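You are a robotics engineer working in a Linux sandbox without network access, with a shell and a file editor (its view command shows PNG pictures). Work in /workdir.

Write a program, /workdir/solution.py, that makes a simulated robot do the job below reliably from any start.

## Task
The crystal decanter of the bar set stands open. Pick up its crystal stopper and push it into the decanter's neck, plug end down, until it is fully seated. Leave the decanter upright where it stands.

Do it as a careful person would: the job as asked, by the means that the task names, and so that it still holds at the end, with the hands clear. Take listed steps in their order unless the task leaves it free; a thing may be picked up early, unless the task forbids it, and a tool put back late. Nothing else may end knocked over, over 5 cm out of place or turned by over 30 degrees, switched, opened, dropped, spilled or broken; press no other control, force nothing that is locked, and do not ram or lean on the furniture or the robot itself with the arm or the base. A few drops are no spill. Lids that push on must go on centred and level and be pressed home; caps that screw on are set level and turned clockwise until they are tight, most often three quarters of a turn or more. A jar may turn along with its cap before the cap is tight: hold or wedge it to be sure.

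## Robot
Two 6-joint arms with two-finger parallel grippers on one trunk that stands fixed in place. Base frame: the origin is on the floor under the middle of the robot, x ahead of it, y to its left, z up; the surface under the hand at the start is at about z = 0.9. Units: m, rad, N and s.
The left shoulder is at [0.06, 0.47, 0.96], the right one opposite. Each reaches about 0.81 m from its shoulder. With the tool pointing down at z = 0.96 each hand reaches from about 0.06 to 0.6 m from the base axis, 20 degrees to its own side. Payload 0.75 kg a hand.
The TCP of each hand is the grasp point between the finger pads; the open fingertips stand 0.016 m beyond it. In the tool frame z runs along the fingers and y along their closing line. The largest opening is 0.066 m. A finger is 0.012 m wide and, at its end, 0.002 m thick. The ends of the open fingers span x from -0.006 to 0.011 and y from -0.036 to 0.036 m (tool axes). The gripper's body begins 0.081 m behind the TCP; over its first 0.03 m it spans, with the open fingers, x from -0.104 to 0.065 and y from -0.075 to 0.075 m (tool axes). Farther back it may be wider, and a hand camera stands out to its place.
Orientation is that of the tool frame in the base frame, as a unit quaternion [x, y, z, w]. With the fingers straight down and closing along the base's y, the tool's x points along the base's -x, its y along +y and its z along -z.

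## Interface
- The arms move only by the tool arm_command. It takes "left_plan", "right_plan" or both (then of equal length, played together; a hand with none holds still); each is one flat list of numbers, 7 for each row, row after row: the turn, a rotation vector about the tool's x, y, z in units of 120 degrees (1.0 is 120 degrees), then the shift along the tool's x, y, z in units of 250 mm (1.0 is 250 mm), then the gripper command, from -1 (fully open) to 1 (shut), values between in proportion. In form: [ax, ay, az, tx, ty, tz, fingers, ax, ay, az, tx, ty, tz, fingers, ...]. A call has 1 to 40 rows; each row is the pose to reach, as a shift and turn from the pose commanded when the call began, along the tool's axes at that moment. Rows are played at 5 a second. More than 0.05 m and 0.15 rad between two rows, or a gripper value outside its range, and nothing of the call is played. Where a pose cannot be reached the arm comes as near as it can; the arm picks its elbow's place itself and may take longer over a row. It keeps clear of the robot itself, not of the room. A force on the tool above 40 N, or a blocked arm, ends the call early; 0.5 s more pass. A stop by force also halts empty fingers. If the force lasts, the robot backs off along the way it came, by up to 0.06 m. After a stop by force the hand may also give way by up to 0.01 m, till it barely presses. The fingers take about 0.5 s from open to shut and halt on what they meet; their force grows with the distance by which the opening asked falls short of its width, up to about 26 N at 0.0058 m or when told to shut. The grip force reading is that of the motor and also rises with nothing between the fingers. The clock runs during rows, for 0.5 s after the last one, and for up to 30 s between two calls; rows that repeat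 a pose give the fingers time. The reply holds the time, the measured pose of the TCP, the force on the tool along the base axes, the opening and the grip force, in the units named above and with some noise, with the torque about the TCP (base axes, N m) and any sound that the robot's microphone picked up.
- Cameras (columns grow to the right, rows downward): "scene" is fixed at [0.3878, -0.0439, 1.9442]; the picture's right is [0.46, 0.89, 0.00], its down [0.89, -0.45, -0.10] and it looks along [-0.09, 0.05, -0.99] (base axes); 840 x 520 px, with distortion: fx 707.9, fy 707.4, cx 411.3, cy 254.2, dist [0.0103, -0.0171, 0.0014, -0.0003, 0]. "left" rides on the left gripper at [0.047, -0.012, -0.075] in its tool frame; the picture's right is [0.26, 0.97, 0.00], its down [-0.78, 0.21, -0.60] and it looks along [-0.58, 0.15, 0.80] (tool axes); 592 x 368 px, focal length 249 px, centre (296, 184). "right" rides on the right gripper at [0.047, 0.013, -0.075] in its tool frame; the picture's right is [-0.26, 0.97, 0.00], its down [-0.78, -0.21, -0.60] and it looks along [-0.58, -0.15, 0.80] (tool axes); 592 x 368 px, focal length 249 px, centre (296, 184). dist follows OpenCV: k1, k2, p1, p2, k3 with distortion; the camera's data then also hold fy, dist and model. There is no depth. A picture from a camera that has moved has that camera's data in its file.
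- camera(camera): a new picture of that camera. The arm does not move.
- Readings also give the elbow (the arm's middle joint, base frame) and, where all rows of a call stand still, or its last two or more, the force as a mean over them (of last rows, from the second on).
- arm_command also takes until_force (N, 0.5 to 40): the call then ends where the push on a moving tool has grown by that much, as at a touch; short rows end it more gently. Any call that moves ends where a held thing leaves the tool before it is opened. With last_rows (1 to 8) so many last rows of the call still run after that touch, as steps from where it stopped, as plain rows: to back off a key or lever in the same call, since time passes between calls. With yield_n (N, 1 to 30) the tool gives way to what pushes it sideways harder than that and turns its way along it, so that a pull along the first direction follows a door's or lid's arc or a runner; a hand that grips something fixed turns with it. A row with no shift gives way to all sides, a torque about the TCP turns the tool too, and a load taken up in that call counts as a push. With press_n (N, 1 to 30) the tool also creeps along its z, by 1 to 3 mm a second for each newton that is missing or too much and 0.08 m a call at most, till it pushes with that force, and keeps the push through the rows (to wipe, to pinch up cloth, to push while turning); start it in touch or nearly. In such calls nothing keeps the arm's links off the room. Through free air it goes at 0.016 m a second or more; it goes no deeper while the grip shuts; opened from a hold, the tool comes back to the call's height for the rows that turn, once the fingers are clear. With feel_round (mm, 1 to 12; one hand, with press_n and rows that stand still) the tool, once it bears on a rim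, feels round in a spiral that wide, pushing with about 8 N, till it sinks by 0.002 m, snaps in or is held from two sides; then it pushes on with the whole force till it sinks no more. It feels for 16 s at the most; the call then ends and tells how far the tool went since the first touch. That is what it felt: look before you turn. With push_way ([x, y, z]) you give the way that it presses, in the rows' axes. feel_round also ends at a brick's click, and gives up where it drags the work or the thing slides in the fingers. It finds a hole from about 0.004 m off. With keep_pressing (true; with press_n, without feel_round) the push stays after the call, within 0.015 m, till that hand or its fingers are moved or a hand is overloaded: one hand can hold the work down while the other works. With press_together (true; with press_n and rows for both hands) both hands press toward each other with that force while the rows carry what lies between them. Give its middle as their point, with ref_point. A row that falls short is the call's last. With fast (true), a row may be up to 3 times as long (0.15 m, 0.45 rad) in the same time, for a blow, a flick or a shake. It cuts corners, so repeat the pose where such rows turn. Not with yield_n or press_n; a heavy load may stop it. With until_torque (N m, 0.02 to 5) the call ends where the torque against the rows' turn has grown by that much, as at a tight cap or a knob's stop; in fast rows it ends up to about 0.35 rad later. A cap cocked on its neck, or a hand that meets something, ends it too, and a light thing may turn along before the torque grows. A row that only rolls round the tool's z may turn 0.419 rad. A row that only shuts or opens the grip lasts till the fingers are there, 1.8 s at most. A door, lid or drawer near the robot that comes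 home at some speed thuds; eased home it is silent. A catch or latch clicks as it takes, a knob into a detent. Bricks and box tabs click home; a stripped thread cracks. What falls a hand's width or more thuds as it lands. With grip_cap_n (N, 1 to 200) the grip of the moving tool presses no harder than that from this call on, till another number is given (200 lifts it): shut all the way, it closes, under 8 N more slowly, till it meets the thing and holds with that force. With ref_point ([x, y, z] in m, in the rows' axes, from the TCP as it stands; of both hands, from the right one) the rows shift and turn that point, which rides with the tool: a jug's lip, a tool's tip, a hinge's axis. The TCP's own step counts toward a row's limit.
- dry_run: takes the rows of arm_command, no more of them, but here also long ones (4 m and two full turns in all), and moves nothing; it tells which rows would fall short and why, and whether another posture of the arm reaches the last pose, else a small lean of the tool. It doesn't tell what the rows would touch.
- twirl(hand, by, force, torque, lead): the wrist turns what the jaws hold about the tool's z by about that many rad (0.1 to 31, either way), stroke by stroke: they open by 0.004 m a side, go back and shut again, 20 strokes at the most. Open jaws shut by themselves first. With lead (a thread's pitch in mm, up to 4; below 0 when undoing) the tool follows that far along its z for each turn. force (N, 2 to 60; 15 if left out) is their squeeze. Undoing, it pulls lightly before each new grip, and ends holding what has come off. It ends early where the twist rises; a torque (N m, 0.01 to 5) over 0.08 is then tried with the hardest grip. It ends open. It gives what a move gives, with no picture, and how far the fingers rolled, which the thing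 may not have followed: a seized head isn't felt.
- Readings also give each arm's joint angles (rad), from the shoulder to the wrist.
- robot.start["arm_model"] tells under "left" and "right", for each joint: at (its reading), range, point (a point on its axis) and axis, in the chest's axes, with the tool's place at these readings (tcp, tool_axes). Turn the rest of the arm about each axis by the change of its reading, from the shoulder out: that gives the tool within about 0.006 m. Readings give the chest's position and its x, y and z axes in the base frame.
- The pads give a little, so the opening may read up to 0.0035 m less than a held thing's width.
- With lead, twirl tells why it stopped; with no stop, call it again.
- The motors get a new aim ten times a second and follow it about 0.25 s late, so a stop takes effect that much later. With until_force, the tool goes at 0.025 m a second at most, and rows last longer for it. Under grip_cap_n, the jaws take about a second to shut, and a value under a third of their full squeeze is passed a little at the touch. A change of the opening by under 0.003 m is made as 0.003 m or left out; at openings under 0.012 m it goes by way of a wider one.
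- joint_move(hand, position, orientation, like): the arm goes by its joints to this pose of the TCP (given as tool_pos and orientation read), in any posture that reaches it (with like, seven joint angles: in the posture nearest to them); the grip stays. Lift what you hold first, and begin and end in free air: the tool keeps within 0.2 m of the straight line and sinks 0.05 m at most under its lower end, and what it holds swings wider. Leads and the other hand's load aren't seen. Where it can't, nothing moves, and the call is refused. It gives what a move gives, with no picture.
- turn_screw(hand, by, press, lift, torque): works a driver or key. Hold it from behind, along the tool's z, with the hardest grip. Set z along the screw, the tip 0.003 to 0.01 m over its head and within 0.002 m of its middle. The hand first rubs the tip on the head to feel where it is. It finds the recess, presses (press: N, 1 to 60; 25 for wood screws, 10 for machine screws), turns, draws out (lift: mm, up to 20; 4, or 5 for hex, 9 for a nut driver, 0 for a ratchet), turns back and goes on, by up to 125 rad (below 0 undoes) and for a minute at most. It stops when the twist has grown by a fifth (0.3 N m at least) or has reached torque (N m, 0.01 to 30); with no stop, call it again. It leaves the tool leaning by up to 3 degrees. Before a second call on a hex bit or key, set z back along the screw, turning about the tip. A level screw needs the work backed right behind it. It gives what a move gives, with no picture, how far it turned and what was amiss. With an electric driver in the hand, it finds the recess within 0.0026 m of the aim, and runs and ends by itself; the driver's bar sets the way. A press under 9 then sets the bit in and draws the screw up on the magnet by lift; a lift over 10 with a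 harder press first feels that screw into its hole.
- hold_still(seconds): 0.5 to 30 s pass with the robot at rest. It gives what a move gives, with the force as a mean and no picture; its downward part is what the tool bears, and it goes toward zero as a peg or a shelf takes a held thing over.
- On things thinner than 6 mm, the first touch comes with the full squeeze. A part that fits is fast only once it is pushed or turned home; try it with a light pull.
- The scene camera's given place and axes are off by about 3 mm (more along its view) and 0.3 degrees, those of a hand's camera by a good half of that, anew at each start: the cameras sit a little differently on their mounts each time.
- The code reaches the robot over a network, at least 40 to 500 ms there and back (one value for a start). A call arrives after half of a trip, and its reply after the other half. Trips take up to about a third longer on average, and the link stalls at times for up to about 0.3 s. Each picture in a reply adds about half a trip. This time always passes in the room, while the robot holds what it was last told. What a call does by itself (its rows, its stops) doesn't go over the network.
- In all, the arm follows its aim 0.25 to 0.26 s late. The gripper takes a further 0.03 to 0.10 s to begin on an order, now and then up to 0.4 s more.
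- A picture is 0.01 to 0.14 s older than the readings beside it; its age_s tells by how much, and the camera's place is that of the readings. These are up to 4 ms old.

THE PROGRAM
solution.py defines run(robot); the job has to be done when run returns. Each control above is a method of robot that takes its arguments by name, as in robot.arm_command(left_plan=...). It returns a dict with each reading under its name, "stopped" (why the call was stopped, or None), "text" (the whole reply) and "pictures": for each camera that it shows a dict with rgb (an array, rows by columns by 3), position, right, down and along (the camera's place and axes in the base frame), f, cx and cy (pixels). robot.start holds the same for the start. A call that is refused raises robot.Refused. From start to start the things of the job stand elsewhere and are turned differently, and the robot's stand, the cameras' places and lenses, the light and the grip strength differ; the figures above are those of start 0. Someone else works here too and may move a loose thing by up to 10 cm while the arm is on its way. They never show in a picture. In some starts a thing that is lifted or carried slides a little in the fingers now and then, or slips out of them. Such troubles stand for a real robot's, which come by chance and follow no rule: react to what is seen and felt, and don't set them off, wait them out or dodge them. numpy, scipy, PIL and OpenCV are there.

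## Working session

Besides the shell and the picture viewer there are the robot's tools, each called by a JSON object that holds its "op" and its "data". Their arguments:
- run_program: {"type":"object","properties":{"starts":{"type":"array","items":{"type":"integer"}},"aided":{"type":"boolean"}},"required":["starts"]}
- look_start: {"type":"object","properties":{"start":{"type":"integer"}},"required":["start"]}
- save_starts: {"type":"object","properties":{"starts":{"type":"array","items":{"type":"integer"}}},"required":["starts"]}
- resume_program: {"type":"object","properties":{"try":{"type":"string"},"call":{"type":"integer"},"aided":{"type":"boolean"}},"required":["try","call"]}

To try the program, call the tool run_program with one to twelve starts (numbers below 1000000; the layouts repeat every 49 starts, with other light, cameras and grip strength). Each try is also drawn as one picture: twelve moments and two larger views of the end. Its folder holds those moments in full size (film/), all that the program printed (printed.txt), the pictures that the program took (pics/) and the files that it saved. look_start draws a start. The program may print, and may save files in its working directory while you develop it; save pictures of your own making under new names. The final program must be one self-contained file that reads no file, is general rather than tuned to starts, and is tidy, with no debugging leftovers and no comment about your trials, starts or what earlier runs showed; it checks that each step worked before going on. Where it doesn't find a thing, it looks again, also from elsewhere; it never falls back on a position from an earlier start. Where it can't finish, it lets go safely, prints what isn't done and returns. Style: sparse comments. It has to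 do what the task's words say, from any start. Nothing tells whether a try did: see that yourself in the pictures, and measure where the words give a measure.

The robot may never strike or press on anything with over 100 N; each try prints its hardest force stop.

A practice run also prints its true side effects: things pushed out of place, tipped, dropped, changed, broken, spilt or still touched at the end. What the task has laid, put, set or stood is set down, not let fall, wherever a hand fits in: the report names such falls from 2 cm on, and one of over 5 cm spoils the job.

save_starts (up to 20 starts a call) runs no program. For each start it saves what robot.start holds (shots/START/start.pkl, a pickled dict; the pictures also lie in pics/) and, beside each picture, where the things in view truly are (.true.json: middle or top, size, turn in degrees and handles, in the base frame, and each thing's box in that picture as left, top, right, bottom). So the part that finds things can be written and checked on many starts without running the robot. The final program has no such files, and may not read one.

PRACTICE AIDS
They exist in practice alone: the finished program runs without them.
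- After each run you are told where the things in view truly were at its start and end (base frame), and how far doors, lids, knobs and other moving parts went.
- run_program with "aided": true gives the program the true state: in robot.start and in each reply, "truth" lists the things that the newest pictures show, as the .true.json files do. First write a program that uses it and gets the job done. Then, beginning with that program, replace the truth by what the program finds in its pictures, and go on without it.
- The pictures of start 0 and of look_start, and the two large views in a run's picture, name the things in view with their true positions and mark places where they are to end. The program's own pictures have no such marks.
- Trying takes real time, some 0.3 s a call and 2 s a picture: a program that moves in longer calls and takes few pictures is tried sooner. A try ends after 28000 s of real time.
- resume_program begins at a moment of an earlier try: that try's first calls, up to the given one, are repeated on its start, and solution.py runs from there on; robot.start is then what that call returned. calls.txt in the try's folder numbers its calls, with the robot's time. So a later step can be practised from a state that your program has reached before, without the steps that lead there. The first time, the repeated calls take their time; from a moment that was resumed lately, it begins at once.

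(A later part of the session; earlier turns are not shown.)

{"op": "run_program", "data": {"starts": [0,1,2,3,4,7], "aided": true}}

```text
start 0: the program ran to its end; ended at 97 s after 45 calls; force stops 0; side effects: none; picture: runs/016_start0/film.png
truly, at the start (base frame, m): crystal decanter middle [0.434, -0.122, 0.994], turned 69.0 degrees; felt buffing block middle [0.575, 0.415, 0.916], turned -15.0 degrees; crystal stopper middle [0.38, 0.1, 0.932], turned -90.0 degrees; sticky notes middle [0.535, 0.305, 0.905], turned -108.0 degrees; cut glass tumbler middle [0.628, -0.324, 0.958], turned -69.0 degrees; granite tooling slab middle [0.605, 0.625, 0.92], turned -90.0 degrees; leather coaster middle [0.63, -0.117, 0.911], turned -90.0 degrees
truly, at the end (base frame, m): crystal decanter middle [0.434, -0.122, 0.994], turned 69.0 degrees; crystal stopper middle [0.324, -0.04, 0.932], turned 56.0 degrees; sticky notes middle [0.535, 0.305, 0.905], turned -108.0 degrees; stoneware mug middle [0.632, 0.193, 0.955], turned -90.0 degrees
truly, parts that move: tablet lid turns from 0 (shut) to 126 (open) degrees: 126.5 at the start, 126.5 to 126.5 on the way, 126.5 at the end
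placed [-2.2  7.3 -2.8 -0.3  2.6  2. ]
  fit locate S 1 0.42 gl 1.00 [376.4 103.8 900. ] d [ 0.2 -0.2  0.   0.   0.   0.2]
  fit locate S 2 0.43 gl 1.00 [376.4 103.9 900. ] d [-0.1  0.1  0.   0.   0.  -0. ]
== pick left [  0.    0.   48.7 110.4 110.4 -29.6]
  look left placed [-0.4 -0.1  0.1 -0.1 -0.  -0. ]
  fit pick S 1 0.45 gl 1.00 [376.3 104.  900. ] d [-0.1  0.1  0.   0.   0.   0.3]
  settle 1 [-2.5  0.2  0.9  0.1 -0.1  0.5]
  look left placed [-0.3  0.2 -0.   0.  -0.  -0. ]
  fit pick S 1 0.45 gl 1.00 [376.2 103.8 900. ] d [-0.1 -0.2  0.   0.   0.  -0.5]
  settle 1 [-0.8  0.6 -0.4 -0.2 -0.3 -0. ]
  look left - [0. 0. 0. 0. 0. 0.]
  fit pick S 1 0.45 gl 1.00 [376.3 103.8 899.7] d [ 0.1  0.  -0.3  0.   0.   0. ]
  settle 1 [ 0.2 -1.9 -0.1  0.1  0.   0.1]
    TRUE sto [0.377, 0.102, 0.962] y-90.0 t1 dec [0.434, -0.122, 0.994] y69.0 t0
  look left - [0. 0. 0. 0. 0. 0.] held d [-1.  -0.1  0.4 -0.  -0.9 -0. ] at [373.7 106.5 929.7]
== set_down left [310.  90. 900.   0.   0.  60.]
    TRUE sto [0.314, 0.084, 0.994] y-30.0 t0 dec [0.434, -0.122, 0.994] y69.0 t0
  look left placed [-0.1  0.2  0.4 -0.1 -0.  -0.1] held d [ 0.   0.2 -0.1  0.  -0.  -0.1] at [310.1  87.7 962.7]
    call 22 t 48.5 [0.3086, 0.0768, 0.9511] [-2.9, 2.6, 11.5] 0.0604 
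== release left
== pick right [  0.    0.   48.7   0.  145.   -0. ]
    TRUE sto [0.313, 0.084, 0.932] y-31.0 t0 dec [0.434, -0.122, 0.994] y69.0 t0
  look right placed [ 1.7  2.1  2.6 -0.  -0.1 -0.1]
  fit pick S 1 0.42 gl 1.00 [309.2  87.9 900. ] d [-0.8 -2.1  0.   0.   0.  -0.4]
  settle 3 [ 0.5 -0.8  2.3  0.2  0.  -0.4]
  look right placed [-0.5  0.5  0.3  0.   0.1 -0. ]
  fit pick S 1 0.45 gl 1.00 [309.3  88.1 900. ] d [ 0.1  0.2  0.   0.   0.  -0.1]
  settle 1 [-0.7 -0.3 -2.5 -0.  -0.3  0.1]
  look right - [0. 0. 0. 0. 0. 0.]
  fit pick S 1 0.46 gl 1.00 [309.5  87.9 900.2] d [ 0.2 -0.2  0.2  0.   0.   0. ]
  settle 1 [ 0.2  0.2 -0.1 -0.1 -0.3  0.2]
    TRUE sto [0.312, 0.084, 0.959] y-31.0 t2 dec [0.434, -0.122, 0.994] y69.0 t0
  look right - [0. 0. 0. 0. 0. 0.] held d [ 0.5  0.6 -0.1  0.6  0.2 -0.2] at [307.8  87.5 927.5]
== insert right
    call 39 t 82.9 [0.2777, 0.029, 1.1003] [1.6, 1.5, 1.3] 0.0 stopped in row 6 (right hand): the held thing left the tool; the commanded pose is now the measured one
the stopper slipped out of the fingers
    TRUE dec [0.434, -0.122, 0.994] y69.0 t0
    TRUE sto [0.324, -0.04, 0.932] y56.0 t180 dec [0.434, -0.122, 0.994] y69.0 t0
  look left placed [ 0.5  0.2 -0.2  0.  -0.1  0.1]

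start 1: the program ran to its end; ended at 69 s after 34 calls; force stops 0; side effects: none; picture: runs/016_start1/film.png
truly, at the start (base frame, m): crystal decanter middle [0.37, -0.059, 0.994], turned 14.0 degrees; sticky notes middle [0.585, 0.355, 0.905], turned -108.0 degrees; felt buffing block middle [0.625, 0.465, 0.916], turned -15.0 degrees; crystal stopper middle [0.43, 0.15, 0.932], turned -90.0 degrees
truly, at the end (base frame, m): crystal decanter middle [0.37, -0.059, 0.994], turned 14.0 degrees; crystal stopper middle [0.37, -0.059, 1.099], turned -59.0 degrees; sticky notes middle [0.585, 0.355, 0.905], turned -108.0 degrees
truly, parts that move: tablet lid turns from 0 (shut) to 126 (open) degrees: 126.5 at the start, 126.5 to 126.5 on the way, 126.5 at the end
3', [365.0, -39.0], 0), ('0.22', [361.0, -42.0], 0)]
  look right placed [-0.5 -6.1 -2.8  0.2  2.8 -2.4]
  fit locate D 1 0.31 gl 1.00 [368.  -59.3 900. ] d [ 0.1 -0.9  0.   0.   0.  -0.9]
  fit locate D 2 0.32 gl 1.00 [368.2 -59.1 900. ] d [0.2 0.3 0.  0.  0.  0.4]
== locate  
  search 4.4s [('0.42', [428.0, 152.0], 0), ('0.30', [427.0, 157.0], 0), ('0.23', [741.0, 170.0], 0), ('0.22', [319.0, 129.0], 0)]
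  look left placed [-0.4 -0.4  1.2  2.1 -2.8 -1.2]
  fit locate S 1 0.37 gl 1.00 [428.6 151.2 900. ] d [ 0.7 -0.6  0.   0.   0.  -0.4]
  fit locate S 2 0.38 gl 1.00 [428.4 151.3 900. ] d [-0.2  0.1  0.   0.   0.   0.1]
== pick left [  0.    0.   48.7  97.5  97.5 -45.5]
  look left placed [-0.4 -0.7 -1.4  0.5  0.5 -0.1]
  fit pick S 1 0.38 gl 1.00 [427.9 151.3 900. ] d [-0.5 -0.1  0.   0.   0.  -0.4]
  settle 1 [ 1.1 -0.2  1.6  0.   0.1  0.1]
  look left placed [ 0.1  0.2 -0.3  0.   0.1  0.1]
  fit pick S 1 0.37 gl 1.00 [428. 151. 900.] d [ 0.1 -0.3  0.   0.   0.   0.4]
  settle 2 [ 0.4  0.8  0.9 -0.2 -0.1 -0. ]
  look left - [0. 0. 0. 0. 0. 0.]
  fit pick S 1 0.33 gl 1.00 [427.7 151.4 900.3] d [-0.2  0.4  0.3  0.   0.  -0.1]
  settle 1 [-1.2 -0.6 -0.8 -0.1 -0.2  0. ]
    TRUE sto [0.43, 0.15, 0.964] y-90.0 t1 dec [0.37, -0.059, 0.994] y14.0 t0
  look left - [0. 0. 0. 0. 0. 0.] held d [ 0.2 -0.8  0.1  0.3 -0.3 -0.7] at [427.2 151.2 933. ]
== insert left
    TRUE sto [0.325, 0.018, 1.152] y-59.0 t1 dec [0.37, -0.059, 0.994] y14.0 t0
  look left NOT PLACED [0. 0. 0. 0. 0. 0.] held d [-0.1  0.2  0.1 -0.2  0.2 -0.4] at [ 321.9   20.2 1121.2]
  fit insert D 1 0.35 gl 1.00 [367.8 -57.2 900.9] d [-0.4  1.9  0.9  0.   0.   0. ]
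    TRUE sto [0.369, -0.058, 1.139] y-59.0 t0 dec [0.37, -0.059, 0.994] y14.0 t0
  look left - [0. 0. 0. 0. 0. 0.] held d [ 0.1 -0.2 -0.1  0.  -0.1  0. ] at [ 366.2  -56.5 1109.5]
  fit insert D 1 0.22 gl 0.00 [367.6 -57.9 900.9] d [-0.3 -0.8  0.   0.   0.   0. ]
  settle 1 [ 0.6 -0.2  0.5 -0.1  0.1  0.2]
    TRUE sto [0.37, -0.059, 1.131] y-59.0 t0 dec [0.37, -0.059, 0.994] y14.0 t0
  look left - [0. 0. 0. 0. 0. 0.] held d [ 0.   0.3 -0.1  0.3 -0.   0. ] at [ 367.4  -57.5 1101. ]
  fit insert D 1 0.24 gl 0.00 [367.9 -57.9 900.9] d [0.3 0.  0.  0.  0.  0. ]
  settle 3 [ 1.6 -1.3  2.8 -0.4  0.3  0. ]
    call 28 t 51.9 [0.3753, -0.0519, 1.1283] [12.5, -20.3, 6.7] 0.0605 
    call 29 t 54.1 [0.3742, -0.0513, 1.1192] [11.9, -17.5, 7.9] 0.0605 
    call 30 t 57.7 [0.3736, -0.0475, 1.1173] [11.6, -15.2, 20.7] 0.0605 heard: snap
== release left

start 2: the program ran to its end; ended at 51 s after 23 calls; force stops 0; side effects: none; picture: runs/016_start2/film.png
truly, at the start (base frame, m): crystal decanter middle [0.48, -0.137, 0.994], turned -29.0 degrees; crystal stopper middle [0.48, 0.2, 0.932], turned -90.0 degrees; sticky notes middle [0.635, 0.405, 0.905], turned -108.0 degrees
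truly, at the end (base frame, m): crystal decanter middle [0.48, -0.137, 0.994], turned -29.0 degrees; crystal stopper middle [0.485, 0.199, 0.932], turned -90.0 degrees; sticky notes middle [0.635, 0.405, 0.905], turned -108.0 degrees; stoneware mug middle [0.732, 0.293, 0.955], turned -90.0 degrees; felt buffing block middle [0.675, 0.515, 0.916], turned -15.0 degrees; cut glass tumbler middle [0.772, 0.151, 0.947], turned -82.0 degrees
truly, parts that move: tablet lid turns from 0 (shut) to 126 (open) degrees: 126.5 at the start, 126.5 to 126.5 on the way, 126.5 at the end
    TRUE sto [0.48, 0.2, 0.932] y-90.0 t0 dec [0.48, -0.137, 0.994] y-29.0 t0
== locate  
  search 3.5s [('0.37', [479.0, -147.0], 0), ('0.37', [480.0, -147.0], 0), ('0.28', [690.0, -220.0], 0), ('0.23', [473.0, -159.0], 0)]
  look right placed [ -2.4 -14.1  -0.9  -0.1   2.7  -2.3]
  fit locate D 1 0.31 gl 1.00 [ 478.  -147.5  900. ] d [-1.4 -0.8  0.   0.   0.   1. ]
  fit locate D 2 0.33 gl 1.00 [ 479.  -146.9  900. ] d [ 0.9  0.6  0.   0.   0.  -0.2]
== locate  
  search 2.3s [('0.41', [478.0, 189.0], 0), ('0.41', [479.0, 189.0], 0), ('0.23', [721.0, -243.0], 0), ('0.22', [720.0, -243.0], 0)]
  look left placed [ -3.2 -13.3   2.9  -3.    0.4   1.7]
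  fit locate S 1 0.50 gl 1.00 [478.1 189.  900. ] d [-0.4 -0.1  0.   0.   0.  -0.2]
  fit locate S 2 0.46 gl 1.00 [478.2 189.  900. ] d [ 0.1  0.   0.   0.   0.  -0. ]
== pick left [  0.    0.   48.7   0.  150.    0. ]
  look left placed [ 0.4  0.6 -0.5 -0.1  0.4  0.1]
  fit pick S 1 0.47 gl 1.00 [478.5 188.9 900. ] d [ 0.3 -0.1  0.   0.   0.  -0.3]
  settle 1 [ 0.6 -0.3  0.7  0.2 -0.1 -0.1]
  look left placed [-0.1  0.4  0.   0.1  0.1  0. ]
  fit pick S 1 0.49 gl 1.00 [478.5 188.8 900. ] d [ 0.  -0.1  0.   0.   0.  -0.3]
  settle 1 [-0.2 -0.   0.2 -0.1  0.3  0.4]
  look left - [0. 0. 0. 0. 0. 0.]
  fit pick S 1 0.49 gl 1.00 [478.4 188.8 900.1] d [-0.1 -0.   0.1  0.   0.   0.1]
  settle 1 [-0.3 -1.2 -0.7  0.2 -0.4 -0.2]
    call 17 t 38.1 [0.481, 0.2021, 0.9851] [2.8, -2.6, 2.6] 0.0 stopped in row 7 (left hand): the held thing left the tool; the commanded pose is now the measured one
the stopper slipped out of the fingers
    TRUE sto [0.485, 0.199, 0.932] y-90.0 t0 dec [0.48, -0.137, 0.994] y-29.0 t0
  look left placed [-0.1 -0.1  0.1 -0.  -0.1 -0.1]

start 3: the program ran to its end; ended at 88 s after 37 calls; force stops 0; side effects: none; picture: runs/016_start3/film.png
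truly, at the start (base frame, m): crystal decanter middle [0.503, 0.041, 0.994], turned 45.0 degrees; crystal stopper middle [0.48, 0.2, 0.932], turned -90.0 degrees
truly, at the end (base frame, m): crystal decanter middle [0.503, 0.041, 0.994], turned 45.0 degrees
truly, parts that move: tablet lid turns from 0 (shut) to 126 (open) degrees: 126.5 at the start, 126.5 to 126.5 on the way, 126.5 at the end
15.0, -266.0], 0), ('0.19', [731.0, -266.0], 0)]
  look left placed [-4.1 -4.6  2.2 -3.2  2.7  0.9]
  fit locate D 1 0.32 gl 1.00 [502.7  35.7 900. ] d [ 1.1 -0.7  0.   0.   0.  -0.8]
  fit locate D 2 0.35 gl 1.00 [502.   36.2 900. ] d [-0.7  0.5  0.   0.   0.   0.3]
== locate  
  search 3.5s [('0.43', [479.0, 195.0], 0), ('0.43', [479.0, 195.0], 0), ('0.40', [479.0, 196.0], 0), ('0.26', [479.0, 197.0], 0)]
  look left placed [-0.9 -0.6 -0.2 -0.   0.2  0.1]
  fit locate S 1 0.43 gl 1.00 [479.  194.4 900. ] d [ 0.4 -0.5  0.   0.   0.  -0.2]
  fit locate S 2 0.43 gl 1.00 [478.8 194.5 900. ] d [-0.2  0.2  0.   0.   0.   0.1]
== pick left [  0.    0.   48.7  -0.  130.    0. ]
  look left placed [-1.  -0.9 -0.1  0.  -0.  -0.3]
  fit pick S 1 0.46 gl 1.00 [478.6 194.8 900. ] d [-0.2  0.3  0.   0.   0.   0.2]
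  settle 2 [ 1.9 -0.   0.1 -0.3  0.   0. ]
  look left placed [ 0.3  0.2  0.4 -0.  -0.   0.1]
  fit pick S 1 0.44 gl 1.00 [478.9 194.7 900. ] d [ 0.3 -0.1  0.   0.   0.  -0.1]
  settle 1 [0.4 0.6 1.6 0.  0.1 0. ]
  look left - [0. 0. 0. 0. 0. 0.]
  fit pick S 1 0.47 gl 1.00 [478.5 194.5 900.5] d [-0.5 -0.2  0.5  0.   0.   0.2]
  settle 1 [ 0.2  0.3 -0.3  0.1  0.1  0.2]
    TRUE sto [0.48, 0.2, 0.964] y-90.0 t1 dec [0.503, 0.041, 0.994] y45.0 t0
  look left - [0. 0. 0. 0. 0. 0.] held d [ 1.5 -0.7 -0.7 -0.3  0.8 -0.1] at [478.5 194.9 931.4]
== insert left
    TRUE sto [0.44, 0.105, 1.148] y-135.0 t1 dec [0.503, 0.041, 0.994] y45.0 t0
  look left NOT PLACED [0. 0. 0. 0. 0. 0.] held d [ 0.  -0.  -0.   0.1 -0.2  0.5] at [ 438.1   99.7 1116.4]
  fit insert D 1 0.35 gl 1.00 [500.5  35.1 900. ] d [-1.5 -1.1  0.   0.   0.   0. ]
    TRUE sto [0.499, 0.042, 1.141] y-136.0 t0 dec [0.503, 0.041, 0.994] y45.0 t0
  look left - [0. 0. 0. 0. 0. 0.] held d [ 0.   0.3  0.1  0.4 -0.3 -0.4] at [ 497.1   35.5 1109.8]
  fit insert D 1 0.25 gl 0.00 [501.   34.7 900. ] d [ 0.5 -0.5  0.   0.   0.   0. ]
  settle 3 [-1.   1.5  0.3 -0.1 -0.3 -0.1]
    TRUE sto [0.504, 0.042, 1.133] y-135.0 t1 dec [0.503, 0.041, 0.994] y45.0 t0
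  look left - [0. 0. 0. 0. 0. 0.] held d [-0.2  0.1 -0.1  0.2  0.1 -0.3] at [ 502.8   35.1 1101.5]
  fit insert D 1 0.30 gl 0.00 [501.4  34.1 900. ] d [ 0.3 -0.6  0.   0.   0.   0. ]
  settle 3 [-1.7 -0.8 -0.2 -0.1 -0.2  0.1]
    call 31 t 69.2 [0.5027, 0.0359, 1.1202] [9.3, -11.8, 1.0] 0.0604 
    call 32 t 71.5 [0.5008, 0.0367, 1.1145] [16.6, -15.7, 11.4] 0.0604 
    call 33 t 75.4 [0.4982, 0.0374, 1.113] [16.7, -14.9, 23.1] 0.0604 heard: snap
== release left

start 4: the program ran to its end; ended at 74 s after 34 calls; force stops 0; side effects: none; picture: runs/016_start4/film.png
truly, at the start (base frame, m): crystal decanter middle [0.324, -0.061, 0.994], turned -90.0 degrees; sticky notes middle [0.535, 0.355, 0.905], turned -108.0 degrees; felt buffing block middle [0.575, 0.465, 0.916], turned -15.0 degrees; crystal stopper middle [0.38, 0.15, 0.932], turned -90.0 degrees; granite tooling slab middle [0.605, 0.675, 0.92], turned -90.0 degrees; cut glass tumbler middle [0.628, -0.274, 0.958], turned -69.0 degrees; stoneware mug middle [0.632, 0.243, 0.955], turned -90.0 degrees
truly, at the end (base frame, m): crystal decanter middle [0.324, -0.061, 0.994], turned -90.0 degrees; sticky notes middle [0.535, 0.355, 0.905], turned -108.0 degrees; crystal stopper middle [0.324, -0.061, 1.099], turned -63.0 degrees
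truly, parts that move: tablet lid turns from 0 (shut) to 126 (open) degrees: 126.5 at the start, 126.5 to 126.5 on the way, 126.5 at the end
[321.0, -60.0], 0), ('0.21', [684.0, 98.0], 0)]
  look right placed [ 5.3 -4.6 -3.1 -0.6  1.1  0. ]
  fit locate D 1 0.33 gl 1.00 [327.8 -67.4 900. ] d [-1.8  1.3  0.   0.   0.  -1.7]
  fit locate D 2 0.32 gl 1.00 [327.9 -67.3 900. ] d [0.1 0.1 0.  0.  0.  0. ]
== locate  
  search 3.7s [('0.42', [383.0, 143.0], 0), ('0.26', [738.0, 281.0], 0), ('0.24', [621.0, 362.0], 0), ('0.23', [597.0, 389.0], 0)]
  look left placed [ 5.7 -8.1 -2.1  2.6 -2.1 -1.7]
  fit locate S 1 0.37 gl 1.00 [383.2 143.9 900. ] d [-0.2  0.4  0.   0.   0.   0.2]
  fit locate S 2 0.39 gl 1.00 [383.2 143.9 900. ] d [-0. -0.  0.  0.  0.  0.]
== pick left [  0.    0.   48.7 100.8 100.8 -41.8]
  look left placed [ 0.3 -0.2  0.7 -0.2 -0.2 -0.1]
  fit pick S 1 0.42 gl 1.00 [383.  144.1 900. ] d [-0.2  0.3  0.   0.   0.   0. ]
  settle 1 [-1.1  0.5  0.7  0.2  0.1  0.2]
  look left placed [ 0.1  0.7 -0.2  0.1 -0.   0.1]
  fit pick S 1 0.37 gl 1.00 [383.1 144.  900. ] d [ 0.1 -0.1  0.   0.   0.  -0.3]
  settle 1 [ 0.5  0.1  0.2 -0.1  0.   0.2]
  look left - [0. 0. 0. 0. 0. 0.]
  fit pick S 1 0.39 gl 1.00 [383.1 142.9 899.3] d [ 0.  -1.1 -0.7  0.   0.  -0. ]
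  settle 1 [ 1.1  0.  -0.3 -0.2  0.  -0.2]
    TRUE sto [0.378, 0.151, 0.964] y-90.0 t1 dec [0.324, -0.061, 0.994] y-90.0 t0
  look left - [0. 0. 0. 0. 0. 0.] held d [ 0.6 -0.8 -0.4  0.2 -0.3 -0.2] at [381.1 143.6 931.2]
== insert left
    TRUE sto [0.284, 0.02, 1.149] y-65.0 t1 dec [0.324, -0.061, 0.994] y-90.0 t0
  look left NOT PLACED [0. 0. 0. 0. 0. 0.] held d [ 0.2 -0.1 -0.2 -0.1 -0.3 -1.2] at [ 290.3   13.4 1118.3]
  fit insert D 1 0.34 gl 1.00 [330.4 -67.2 901.5] d [2.5 0.1 1.5 0.  0.  0. ]
    TRUE sto [0.321, -0.059, 1.143] y-64.0 t1 dec [0.324, -0.061, 0.994] y-90.0 t0
  look left - [0. 0. 0. 0. 0. 0.] held d [-0.2 -0.1  0.1 -0.3  0.2 -0.3] at [ 327.3  -66.  1112.7]
  fit insert D 1 0.30 gl 0.00 [329.7 -66.5 901.5] d [-0.7  0.6  0.   0.   0.   0. ]
  settle 2 [ 0.2 -0.6 -0.4 -0.2  0.2  0.2]
    TRUE sto [0.322, -0.06, 1.133] y-63.0 t1 dec [0.324, -0.061, 0.994] y-90.0 t0
  look left - [0. 0. 0. 0. 0. 0.] held d [ 0.   0.1 -0.   0.1  0.  -0.2] at [ 329.1  -66.  1102.6]
  fit insert D 1 0.35 gl 1.00 [329.9 -67.  901.5] d [ 0.2 -0.5  0.   0.   0.   0. ]
  settle 3 [ 2.7  0.7  1.  -0.2  0.7  0.4]
    call 28 t 55.7 [0.3247, -0.0569, 1.1302] [13.3, -22.8, 8.5] 0.0602 
    call 29 t 58.0 [0.3259, -0.0557, 1.1214] [10.7, -18.6, 10.7] 0.0602 
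    call 30 t 61.7 [0.3252, -0.053, 1.1198] [9.8, -19.0, 22.1] 0.0602 heard: snap
== release left

start 7: the program ran to its end; ended at 80 s after 30 calls; force stops 0; side effects: none; picture: runs/016_start7/film.png
truly, at the start (base frame, m): crystal decanter middle [0.409, -0.085, 0.994], turned -173.0 degrees; crystal stopper middle [0.38, 0.2, 0.932], turned -90.0 degrees
truly, at the end (base frame, m): crystal decanter middle [0.409, -0.085, 0.994], turned -173.0 degrees; crystal stopper middle [0.365, 0.2, 0.924], turned -90.0 degrees; sticky notes middle [0.535, 0.405, 0.905], turned -108.0 degrees; stoneware mug middle [0.632, 0.293, 0.955], turned -90.0 degrees; felt buffing block middle [0.575, 0.515, 0.916], turned -15.0 degrees; cut glass tumbler middle [0.672, 0.151, 0.947], turned -82.0 degrees
truly, parts that move: tablet lid turns from 0 (shut) to 126 (open) degrees: 126.5 at the start, 126.5 to 126.5 on the way, 126.5 at the end
    TRUE sto [0.38, 0.2, 0.932] y-90.0 t0 dec [0.409, -0.085, 0.994] y-173.0 t0
== locate  
  search 3.9s [('0.35', [409.0, -70.0], 0), ('0.33', [410.0, -79.0], 0), ('0.21', [403.0, -23.0], 0), ('0.20', [399.0, -19.0], 0)]
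  look right NOT PLACED [0. 0. 0. 0. 0. 0.]
  look right NOT PLACED [0. 0. 0. 0. 0. 0.]
  look right placed [ 1.7  4.  -7.9 -2.6 -0.2 -2.7]
  fit locate D 1 0.30 gl 1.00 [410.9 -80.6 900. ] d [  1.7 -10.5   0.    0.    0.    0.7]
  fit locate D 2 0.31 gl 1.00 [410.9 -80.5 900. ] d [-0.   0.   0.   0.   0.  -0.2]
== locate  
  search 2.3s [('0.42', [381.0, 204.0], 0), ('0.39', [381.0, 202.0], 0), ('0.21', [436.0, -39.0], 0), ('0.18', [441.0, -154.0], 0)]
  look left placed [ 2.9  5.3 -2.8  0.2  1.4  1.5]
  fit locate S 1 0.36 gl 1.00 [381.3 203.9 900. ] d [ 0.2 -0.1  0.   0.   0.   0.2]
  fit locate S 2 0.38 gl 1.00 [381.3 203.9 900. ] d [-0.1  0.   0.   0.   0.  -0.1]
== pick left [  0.    0.   48.7   0.  125.   -0. ]
  look left placed [ 1.2  0.2  0.8 -0.1 -0.2  0.4]
  fit pick S 1 0.41 gl 1.00 [380.5 203.5 900. ] d [-0.8 -0.4  0.   0.   0.   0.8]
  settle 3 [-0.1 -0.7 -0.7  0.2  0.1  0. ]
  look left placed [-0.1  0.3 -0.2 -0.1  0.1  0.1]
  fit pick S 1 0.40 gl 1.00 [381.1 203.6 900. ] d [ 0.6  0.1  0.   0.   0.  -0.1]
  settle 1 [ 0.6 -0.6 -0.7  0.3  0.1 -0.6]
  look left - [0. 0. 0. 0. 0. 0.]
  fit pick S 1 0.39 gl 1.00 [381.4 203.9 899.8] d [ 0.3  0.3 -0.2  0.   0.  -0.6]
  settle 1 [-0.3 -0.7  0.1  0.2  0.1 -0.5]
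    call 24 t 64.5 [0.3746, 0.1948, 0.9874] [-1.2, 3.3, -1.1] 0.0 stopped in row 7 (left hand): the held thing left the tool; the commanded pose is now the measured one
the stopper slipped out of the fingers
    TRUE sto [0.365, 0.2, 0.924] y-90.0 t65 dec [0.409, -0.085, 0.994] y-173.0 t0
  look left placed [ 0.1 -0.2 -0.   0.   0.  -0.2]
```

```bash
cd /workdir && wc -l src/*.py && cat src/a_geom.py src/b_vision.py src/c_search.py
```

```text
  115 src/a_geom.py
  198 src/b_vision.py
  122 src/c_search.py
  229 src/d_arm.py
  179 src/e_plan.py
  184 src/f_job.py
 1027 total
"""Put the crystal stopper into the decanter and press it home."""
import itertools
import re
from functools import cached_property

import cv2
import numpy as np
from scipy.optimize import least_squares
from scipy.spatial.transform import Rotation

TABLE = 0.9
AHEAD, LEFT, UP = np.eye(3)
MM = 0.001
DEG = np.pi / 180


class Trouble(Exception):
    """A step did not work out."""


# ---------------------------------------------------------------- geometry

def rot(vector):
    return cv2.Rodrigues(np.asarray(vector, float))[0]


def rotvec(matrix):
    return Rotation.from_matrix(matrix[:3, :3]).as_rotvec()


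def about(axis, angles):
    angles, cross = np.asarray(angles)[..., None, None], np.cross(np.eye(3), axis)
    return np.eye(3) + np.sin(angles) * cross + (1 - np.cos(angles)) * (cross @ cross)


def pose(place=(0, 0, 0), axes=np.eye(3)):
    matrix = np.zeros(np.broadcast_shapes(np.shape(place)[:-1], axes.shape[:-2]) + (4, 4))
    matrix[..., :3, :3], matrix[..., :3, 3], matrix[..., 3, 3] = axes, place, 1
    return matrix


def inv(matrix):
    return pose(-matrix[:3, :3].T @ matrix[:3, 3], matrix[:3, :3].T)


def apply(matrix, points):
    return np.asarray(points) @ matrix[:3, :3].T + matrix[:3, 3]


def turned(axis, angles):
    return pose(axes=about(axis, angles))


def shifted(matrix, by):
    return pose(by) @ matrix


def twist(step, centre):
    """The motion that turns by step[3:] about centre and shifts by step[:3]."""
    turn = rot(step[3:])
    return pose(centre - turn @ centre + step[:3], turn)


def backed(tool, by):
    return tool @ pose(-UP * by)


def lean_of(matrix):
    return np.arccos(np.clip(matrix[..., 2, 2], -1, 1))


def norm(vectors):
    return np.linalg.norm(vectors, axis=-1)


def circle(z, radius):
    angles = np.arange(24) * np.pi / 12
    return np.c_[radius * np.cos(angles), radius * np.sin(angles), np.full(24, z)] * MM


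def square(z, half, chamfer):
    corner = np.array([[half, half - chamfer, z], [half - chamfer, half, z]]) * MM
    return np.vstack([corner @ rot(UP * k * np.pi / 2).T for k in range(4)])


# Convex parts, with the origin in the middle of the foot.
STOPPER = [
    np.vstack([circle(0, 12.5), circle(1.8, 13.3), circle(24, 13.8)]),
    np.vstack([circle(24, 13.8), circle(31.5, 18.3)]),
    np.vstack([square(31.5, 20.3, 2), square(41, 30.5, 4.7), square(56.3, 30.5, 4.7), square(63.5, 23.6, 3.6)]),
]
DECANTER = [
    np.vstack([square(0, 42, 4), square(3, 44, 4), square(148, 44, 4), square(150.4, 41.6, 3), circle(164, 22.7)]),
    np.vstack([circle(164, 22.7), circle(170.7, 18.1)]),
    np.vstack([circle(170.7, 18.1), circle(177, 18.1)]),
    np.vstack([circle(177, 18.1), circle(182.2, 27.3), circle(187.2, 28.3), circle(189, 23.8)]),
]
HEAD = 0.0487
HEAD_WIDTH = 0.061
LIP = 0.189
SEAT_DEPTH = 0.0218
QUARTERS = turned(UP, np.arange(4) * np.pi / 2)
# The outline of an open finger as the hand's camera sees it, in the tool frame.
FINGER = np.array([[11.6, 54.3, -10], [8.5, 33.6, 17.5], [-2.4, 33.5, 18.6], [-18.4, 37.7, -30]]) * MM


def resting(lean, step, span=360):
    """Poses on the table with this lean, every step degrees of yaw, the middle of the head over the origin."""
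    place = turned(LEFT, lean * DEG) @ pose(-UP * HEAD)
    place = shifted(place, UP * (TABLE - apply(place, np.vstack(STOPPER))[:, 2].min()))
    return turned(UP, np.arange(0, span, step) * DEG) @ place


UPRIGHT = resting(0, 7.5, 90)
FALLEN = np.vstack([resting(180, 7.5, 90), resting(66.3, 10), resting(90, 10)])


# ---------------------------------------------------------------- vision

def sample(image, pixels, outside=cv2.BORDER_REPLICATE):
    pixels = pixels.astype(np.float32)
    return cv2.remap(image, pixels[..., 0], pixels[..., 1], cv2.INTER_LINEAR, borderMode=outside)


def blur(image, sigma):
    return cv2.GaussianBlur(image, (0, 0), sigma)


class View:
    """A picture free of distortion, and the pose of its camera."""

    def __init__(self, picture):
        self.rgb = np.ascontiguousarray(picture["rgb"])
        self.focal = np.array([picture["f"], picture.get("fy", picture["f"])])
        self.centre = np.array([picture["cx"], picture["cy"]]) - 0.5
        if np.any(picture.get("dist", 0)):
            lens = np.diag([*self.focal, 1.0])
            lens[:2, 2] = self.centre
            maps = cv2.initUndistortRectifyMap(lens, np.asarray(picture["dist"], float), None, lens,
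                                               self.rgb.shape[1::-1], cv2.CV_32FC1)
            self.rgb = cv2.remap(self.rgb, *maps, cv2.INTER_CUBIC, borderMode=cv2.BORDER_REPLICATE)
        axes = np.column_stack([picture["right"], picture["down"], picture["along"]])
        self.read_pose = pose(picture["position"], Rotation.from_matrix(axes).as_matrix())
        self.pose = self.read_pose
        self.clear = np.zeros(self.rgb.shape[:2], np.float32)
        self.clear[3:-3, 3:-3] = 1

    def project(self, points):
        local = (np.asarray(points) - self.pose[:3, 3]) @ self.pose[:3, :3]
        return local[..., :2] / np.maximum(local[..., 2:], MM) * self.focal + self.centre

    def shows(self, pixels):
        return sample(self.clear, np.atleast_2d(pixels)[None], cv2.BORDER_CONSTANT)[0] > 0.5

    def cover(self, mask, shape, place):
        """Blank the shape's silhouette, with a small margin, in a mask of this view."""
        for part in shape:
            hull = cv2.convexHull(self.project(apply(place, part)).clip(-5000, 5000).astype(np.int32))
            cv2.fillConvexPoly(mask, hull, 0)
            cv2.polylines(mask, [hull], True, 0, 7)
        return mask

    @cached_property
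    def tones(self):
        """Brightness and two colour contrasts, on a log scale."""
        red, green, blue = cv2.split(np.log(self.rgb.astype(np.float32) + 12))
        return blur(cv2.merge([(red + green + blue) / 3, 2.5 * (red - blue), 2.5 * green - 1.25 * (red + blue)]), 0.6)

    @cached_property
    def borders(self):
        return border_maps(self)

    @cached_property
    def busy(self):
        grey = self.tones[..., 0]
        return (cv2.morphologyEx(grey, cv2.MORPH_GRADIENT, np.ones((3, 3))) > 0.2).astype(np.float32)

    @cached_property
    def wood(self):
        red, green, blue = cv2.split(blur(self.rgb.astype(np.float32), 1) + 2)
        brown = (red > 1.18 * green) & (red < 2.2 * green) & (green > blue) & (green < 2.3 * blue)
        return cv2.erode((brown & (red > 25) & (red < 215)) * self.clear, np.ones((5, 5)))

    @cached_property
    def wood_hue(self):
        return np.median(self.tones[..., 1][self.wood > 0]) if self.wood.any() else 1.4


def contrast(first, second):
    step = np.sqrt(np.square(first - second).sum(-1))
    return step / (step + 0.35)


def border_evidence(inner, outer, farther, farthest):
    """High at an edge that has calm ground outside it."""
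    return contrast(inner, outer) - 0.5 * contrast(outer, farther) - 0.2 * contrast(farther, farthest)


def outline(shape, view, place, step=2.0):
    """Points along the silhouette, in the world, and their outward normals in the picture."""
    hulls = []
    for part in shape:
        corners = apply(place, part)
        pixels = view.project(corners)
        order = cv2.convexHull(pixels.astype(np.float32), returnPoints=False)[:, 0]
        after = np.roll(order, -1)
        sides = pixels[after] - pixels[order]
        lengths = norm(sides) + 1e-9
        hulls.append((corners[order], corners[after], pixels[order], lengths, sides[:, ::-1] * [1, -1] / lengths[:, None]))
    points, normals = [], []
    for own in hulls:
        starts, ends, _, lengths, outward = own
        run = np.r_[0, np.cumsum(lengths)]
        marks = np.arange(step / 2, run[-1], max(step, run[-1] / 600))
        side = np.searchsorted(run, marks) - 1
        along = starts[side] + (ends - starts)[side] * ((marks - run[side]) / lengths[side])[:, None]
        beside = view.project(along) + 0.7 * outward[side]
        free = np.ones(len(marks), bool)
        for other in hulls:
            if other is not own:
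                free &= (beside @ other[4].T - (other[2] * other[4]).sum(1)).max(1) > 0
        points.append(along[free])
        normals.append(outward[side][free])
    return np.vstack(points), np.vstack(normals)


class Edges:
    """The evidence across an outline in some views, and how each degree of freedom moves that outline."""
    STEP = 0.5

    def __init__(self, trace, views, place, freedom, centre, reach):
        self.offsets = np.arange(-reach, reach + self.STEP, self.STEP)
        line = np.arange(-reach - 1, reach + 5 + self.STEP, self.STEP)
        profiles, slopes, self.total = [], [], 0
        for view in views:
            points, normals = trace(view, place)
            self.total += len(points)
            pixels = view.project(points)
            seen = view.shows(pixels)
            if seen.sum() < 3:
                continue
            points, normals, pixels = points[seen], normals[seen], pixels[seen]
            tones = sample(view.tones, pixels[:, None] + normals[:, None] * line[:, None])
            count = len(self.offsets)
            profiles.append(border_evidence(*(tones[:, k:k + count] for k in (0, 4, 8, 12))))
            moved = points + 0.01 * (freedom[:, None, :3] + np.cross(freedom[:, None, 3:], points - centre))
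            slopes.append(100 * ((view.project(moved) - pixels) * normals).sum(-1).T)
        self.profiles = np.vstack(profiles or [np.zeros((1, len(self.offsets)), np.float32)])
        self.slopes = np.vstack(slopes or [np.zeros((1, len(freedom)))])

    def scores(self, steps, slack=0):
        profiles = cv2.dilate(self.profiles, np.ones((1, 2 * slack + 1)))
        index = np.rint((steps @ self.slopes.T - self.offsets[0]) / self.STEP).astype(int)
        return profiles[np.arange(len(profiles)), index.clip(0, len(self.offsets) - 1)].mean(-1)

    def climb(self, step, spent, widths):
        """Mean shift to the nearest peak, against a prior of which spent is used up already."""
        weights = np.maximum(self.profiles, 0) ** 2
        for width in widths:
            near = weights * np.exp(-0.5 * ((self.offsets - (self.slopes @ step)[:, None]) / width) ** 2)
            mass = near.sum(1) + 1e-9
            trust = mass / (mass + 0.1 * width) / width ** 2 * 0.15
            system = self.slopes.T * trust
            step = np.linalg.solve(system @ self.slopes + np.eye(len(step)),
                                   system @ (near @ self.offsets / mass) - spent)
        return step


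def fit(trace, views, place, freedom, centre):
    """Move place by the rows of freedom (twists about centre, one sigma each) till the outline meets the edges."""
    freedom = np.asarray(freedom, float)
    spent = np.zeros(len(freedom))
    draws = np.random.default_rng(0).normal(size=(3000, len(freedom)))
    widest = np.percentile(norm(Edges(trace, views, place, freedom, centre, 1).slopes), 80)
    for spread in (1, 0.3, 0):
        reach = int(np.clip(3 * widest * spread, 6, 70))
        edges = Edges(trace, views, twist(spent @ freedom, centre) @ place, freedom, centre, reach)
        steps = np.zeros((1, len(freedom)))
        if spread:
            tries = draws * spread
            merit = edges.scores(tries, slack=max(1, reach // 8)) - 0.004 * np.square(tries + spent).sum(1)
            steps = np.vstack([steps, tries[np.argsort(-merit)[:6]]])
        widths = np.geomspace(max(1.5, reach / 10), 0.8, 14)
        steps = np.array([edges.climb(step, spent, widths) for step in steps])
        merit = edges.scores(steps) - 0.002 * np.square(steps + spent).sum(1)
        spent = spent + steps[merit.argmax()]
    score = edges.scores(steps)[merit.argmax()] * min(1, len(edges.profiles) / np.clip(edges.total / 2, 1, 80))
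    return twist(spent @ freedom, centre) @ place, float(score)


def freedoms(x=0, y=0, z=0, roll=0, pitch=0, yaw=0, axes=np.eye(3)):
    """Independent spreads in millimetres and degrees, along and about the given axes."""
    spreads = np.array([x * MM, y * MM, z * MM, roll * DEG, pitch * DEG, yaw * DEG])
    return (np.diag(spreads) @ np.kron(np.eye(2), axes.T))[spreads > 0]


def middle_of(shape, place):
    return apply(place, UP * (HEAD if shape is STOPPER else 0.55 * LIP))


def fit_shape(shape, views, place, freedom):
    return fit(lambda view, at: outline(shape, view, at), views, place, freedom, middle_of(shape, place))


def finger_edges(view, tool):
    points, normals = [], []
    for side in (1, -1):
        chain = apply(tool, FINGER * [1, side, 1])
        for start, end, count in zip(chain, chain[1:], (30, 16, 30)):
            points.append(start + (end - start) * np.linspace(0.1, 0.9, count)[:, None])
            run = view.project(end) - view.project(start)
            normals.append(np.tile(side * run[::-1] * [-1, 1] / norm(run), (count, 1)))
    return np.vstack(points), np.vstack(normals)


def border_maps(view):
    """Evidence of a border at each pixel, for sixteen outward directions."""
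    height, width = view.clear.shape
    maps = np.zeros((16, height, width), np.float32)
    for k in range(16):
        way = np.array([np.cos(k * np.pi / 8), np.sin(k * np.pi / 8)])
        layers = [cv2.warpAffine(view.tones, np.c_[np.eye(2), -way * offset], (width, height),
                                 borderMode=cv2.BORDER_REPLICATE) for offset in (-1, 1, 3, 5)]
        maps[k] = cv2.dilate(border_evidence(*layers), np.ones((3, 3))) * view.clear
    return maps


def glassiness(shape, view, place):
    """From 0 to 1: the inside of the silhouette is full of fine edges and greyer than the table."""
    rim = view.project(outline(shape, view, place)[0])
    inside = np.vstack([rim.mean(0) + (rim - rim.mean(0)) * share for share in (0.3, 0.5, 0.7, 0.85)])
    inside = inside[view.shows(inside)][None]
    if inside.shape[1] < 20:
        return 0.0
    busy = sample(view.busy, inside).mean()
    greyer = view.wood_hue - np.median(sample(view.tones, inside)[..., 1])
    return float(np.clip((busy - 0.12) / 0.25, 0, 1) * np.clip((greyer - 0.15) / 0.35, 0, 1))


def search(shape, view, rests, low=(0.16, -0.36), high=(0.72, 0.4), keep=8):
    """Slide the shape, in each of its resting poses, over a part of the table; the best fits come first."""
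    maps, found = view.borders, []
    height, width = view.clear.shape
    cell = 0.04
    steps = np.array(list(itertools.product((np.arange(16) - 7.5) * cell / 16, repeat=2)), np.float32)
    for x, y in itertools.product(*(np.arange(a + cell / 2, b + cell / 2, cell) for a, b in zip(low, high))):
        middle = np.array([x, y, TABLE + 0.5 * shape[-1][:, 2].max()])
        depth = apply(inv(view.pose), middle)[2]
        if depth < 0.08 or not view.shows(view.project(middle + np.c_[steps[::15], np.zeros(18)])).any():
            continue
        best = (0, None)
        for rest in rests:
            place = shifted(rest, (x, y, 0))
            points, normals = outline(shape, view, place, step=max(2, 0.004 * view.focal[0] / depth))
            pixels = view.project(points)
            slopes = np.array([view.project(points + way * MM) - pixels for way in np.eye(3)[:2]]) / MM
            moved = (pixels.ravel() + 0.5).astype(np.float32) + steps @ slopes.reshape(2, -1).astype(np.float32)
            moved = moved.astype(np.int32)
            layer = np.rint(np.arctan2(normals[:, 1], normals[:, 0]) * 8 / np.pi).astype(np.int32) % 16
            scores = maps.take((layer * height + moved[:, 1::2].clip(0, height - 1)) * width
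                               + moved[:, ::2].clip(0, width - 1)).mean(1)
            if scores.max() > best[0]:
                best = scores.max(), shifted(place, (*steps[scores.argmax()], 0))
        if best[1] is not None:
            found.append((best[0] * glassiness(shape, view, best[1]), best[1]))
    found.sort(key=lambda item: -item[0])
    fits = [fit_shape(shape, [view], place, freedoms(2, 2, yaw=3)) for _, place in found[:keep]]
    fits = [(place, score * glassiness(shape, view, place)) for place, score in fits]
    return sorted(fits, key=lambda item: -item[1])


def grain(view, ground, sigma):
    """The wood's grain as the view shows it on a grid of table points, and where it shows wood at all."""
    pixels = view.project(ground)
    rays = ground - view.pose[:3, 3]
    usable = (rays @ view.pose[:3, 2] > 0.03) & (-rays[..., 2] > 0.22 * norm(rays))
    mask = usable * (sample(view.wood, pixels, cv2.BORDER_CONSTANT) > 0.9).astype(np.float32)
    grey = sample(view.tones[..., 0].copy(), pixels) * mask
    fine, coarse = (blur(grey, s) / (blur(mask, s) + 1e-4) for s in (sigma, 6 * sigma))
    return ((fine - coarse) * mask)[::2, ::2].copy(), mask[::2, ::2]


def grain_matches(view, reference, cell, reach, half=12):
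    """Pairs of table points, as the view and the reference place them, and how sharp each pair is along x and y."""
    spot = view.pose[:2, 3] + 0.15 * view.pose[:2, 2]
    axis = np.arange(-0.3, 0.3, cell / 2)
    ground = np.dstack([*np.meshgrid(spot[0] + axis, spot[1] + axis, indexing="ij"), np.full((len(axis),) * 2, TABLE)])
    (own, own_mask), (other, other_mask) = grain(view, ground, 1.6), grain(reference, ground, 1.6)
    ground, margin, rows = ground[::2, ::2], half + reach, []
    covered = np.minimum(*(cv2.blur(mask, (2 * half + 1,) * 2) for mask in (own_mask, other_mask)))
    for i, j in itertools.product(range(margin, len(ground) - margin, int(0.016 / cell)), repeat=2):
        if covered[i, j] < 0.7:
            continue
        likeness = cv2.matchTemplate(other[i - margin:i + margin + 1, j - margin:j + margin + 1],
                                     own[i - half:i + half + 1, j - half:j + half + 1], cv2.TM_CCOEFF_NORMED)
        a, b = np.unravel_index(likeness.argmax(), likeness.shape)
        if likeness[a, b] < 0.5 or min(a, b) == 0 or max(a, b) == 2 * reach:
            continue
        before, after = likeness[[a - 1, a], [b, b - 1]], likeness[[a + 1, a], [b, b + 1]]
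        bend = 2 * likeness[a, b] - before - after + 1e-6
        shift = (np.array([a, b]) - reach + (after - before) / (2 * bend)) * cell
        rows.append([*ground[i, j], *(ground[i, j, :2] + shift), *np.minimum(1, np.sqrt(bend / 0.15))])
    return np.array(rows).reshape(-1, 7)


def register(view, reference, freedom):
    """Match the table's grain with the reference view, moving the view by the rows of freedom (one sigma each).

    Gives the amounts of these motions and their covariance, or None if too little of the grain agrees.
    """
    first, amounts = view.pose, np.zeros(len(freedom))
    eye = first[:3, 3]

    def misses(amounts, rays, pairs, scale):
        moved = twist(amounts @ freedom, eye) @ first
        turned = rays @ moved[:3, :3].T
        hits = moved[:2, 3] + turned[:, :2] * (TABLE - moved[2, 3]) / np.minimum(turned[:, 2:], -MM)
        miss = ((hits - pairs[:, 3:5]) * pairs[:, 5:]).ravel() / MM
        return np.r_[np.sign(miss) * scale * np.sqrt(np.log1p((miss / scale) ** 2)), amounts]

    levels = [(1.5 * MM, 8, (2, 0.7)), (1.5 * MM, 3, (0.5,))]
    if norm(freedom[:, 3:].ravel()) > 1.2 * DEG:
        levels.insert(0, (2.5 * MM, 20, (10, 4, 1.5)))
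    for cell, reach, scales in levels:
        pairs = grain_matches(view, reference, cell, reach)
        rays = apply(inv(view.pose), pairs[:, :3])
        for scale in scales:
            result = least_squares(misses, amounts, args=(rays, pairs, scale))
            amounts = result.x
        view.pose = twist(amounts @ freedom, eye) @ first
    view.pose = first
    agreeing = (norm(result.fun[:2 * len(pairs)].reshape(-1, 2)) < 0.55).sum()
    if agreeing < max(25, 0.55 * len(pairs)) or norm(amounts) > 6:
        return None
    return amounts, np.linalg.inv(result.jac.T @ result.jac)
```

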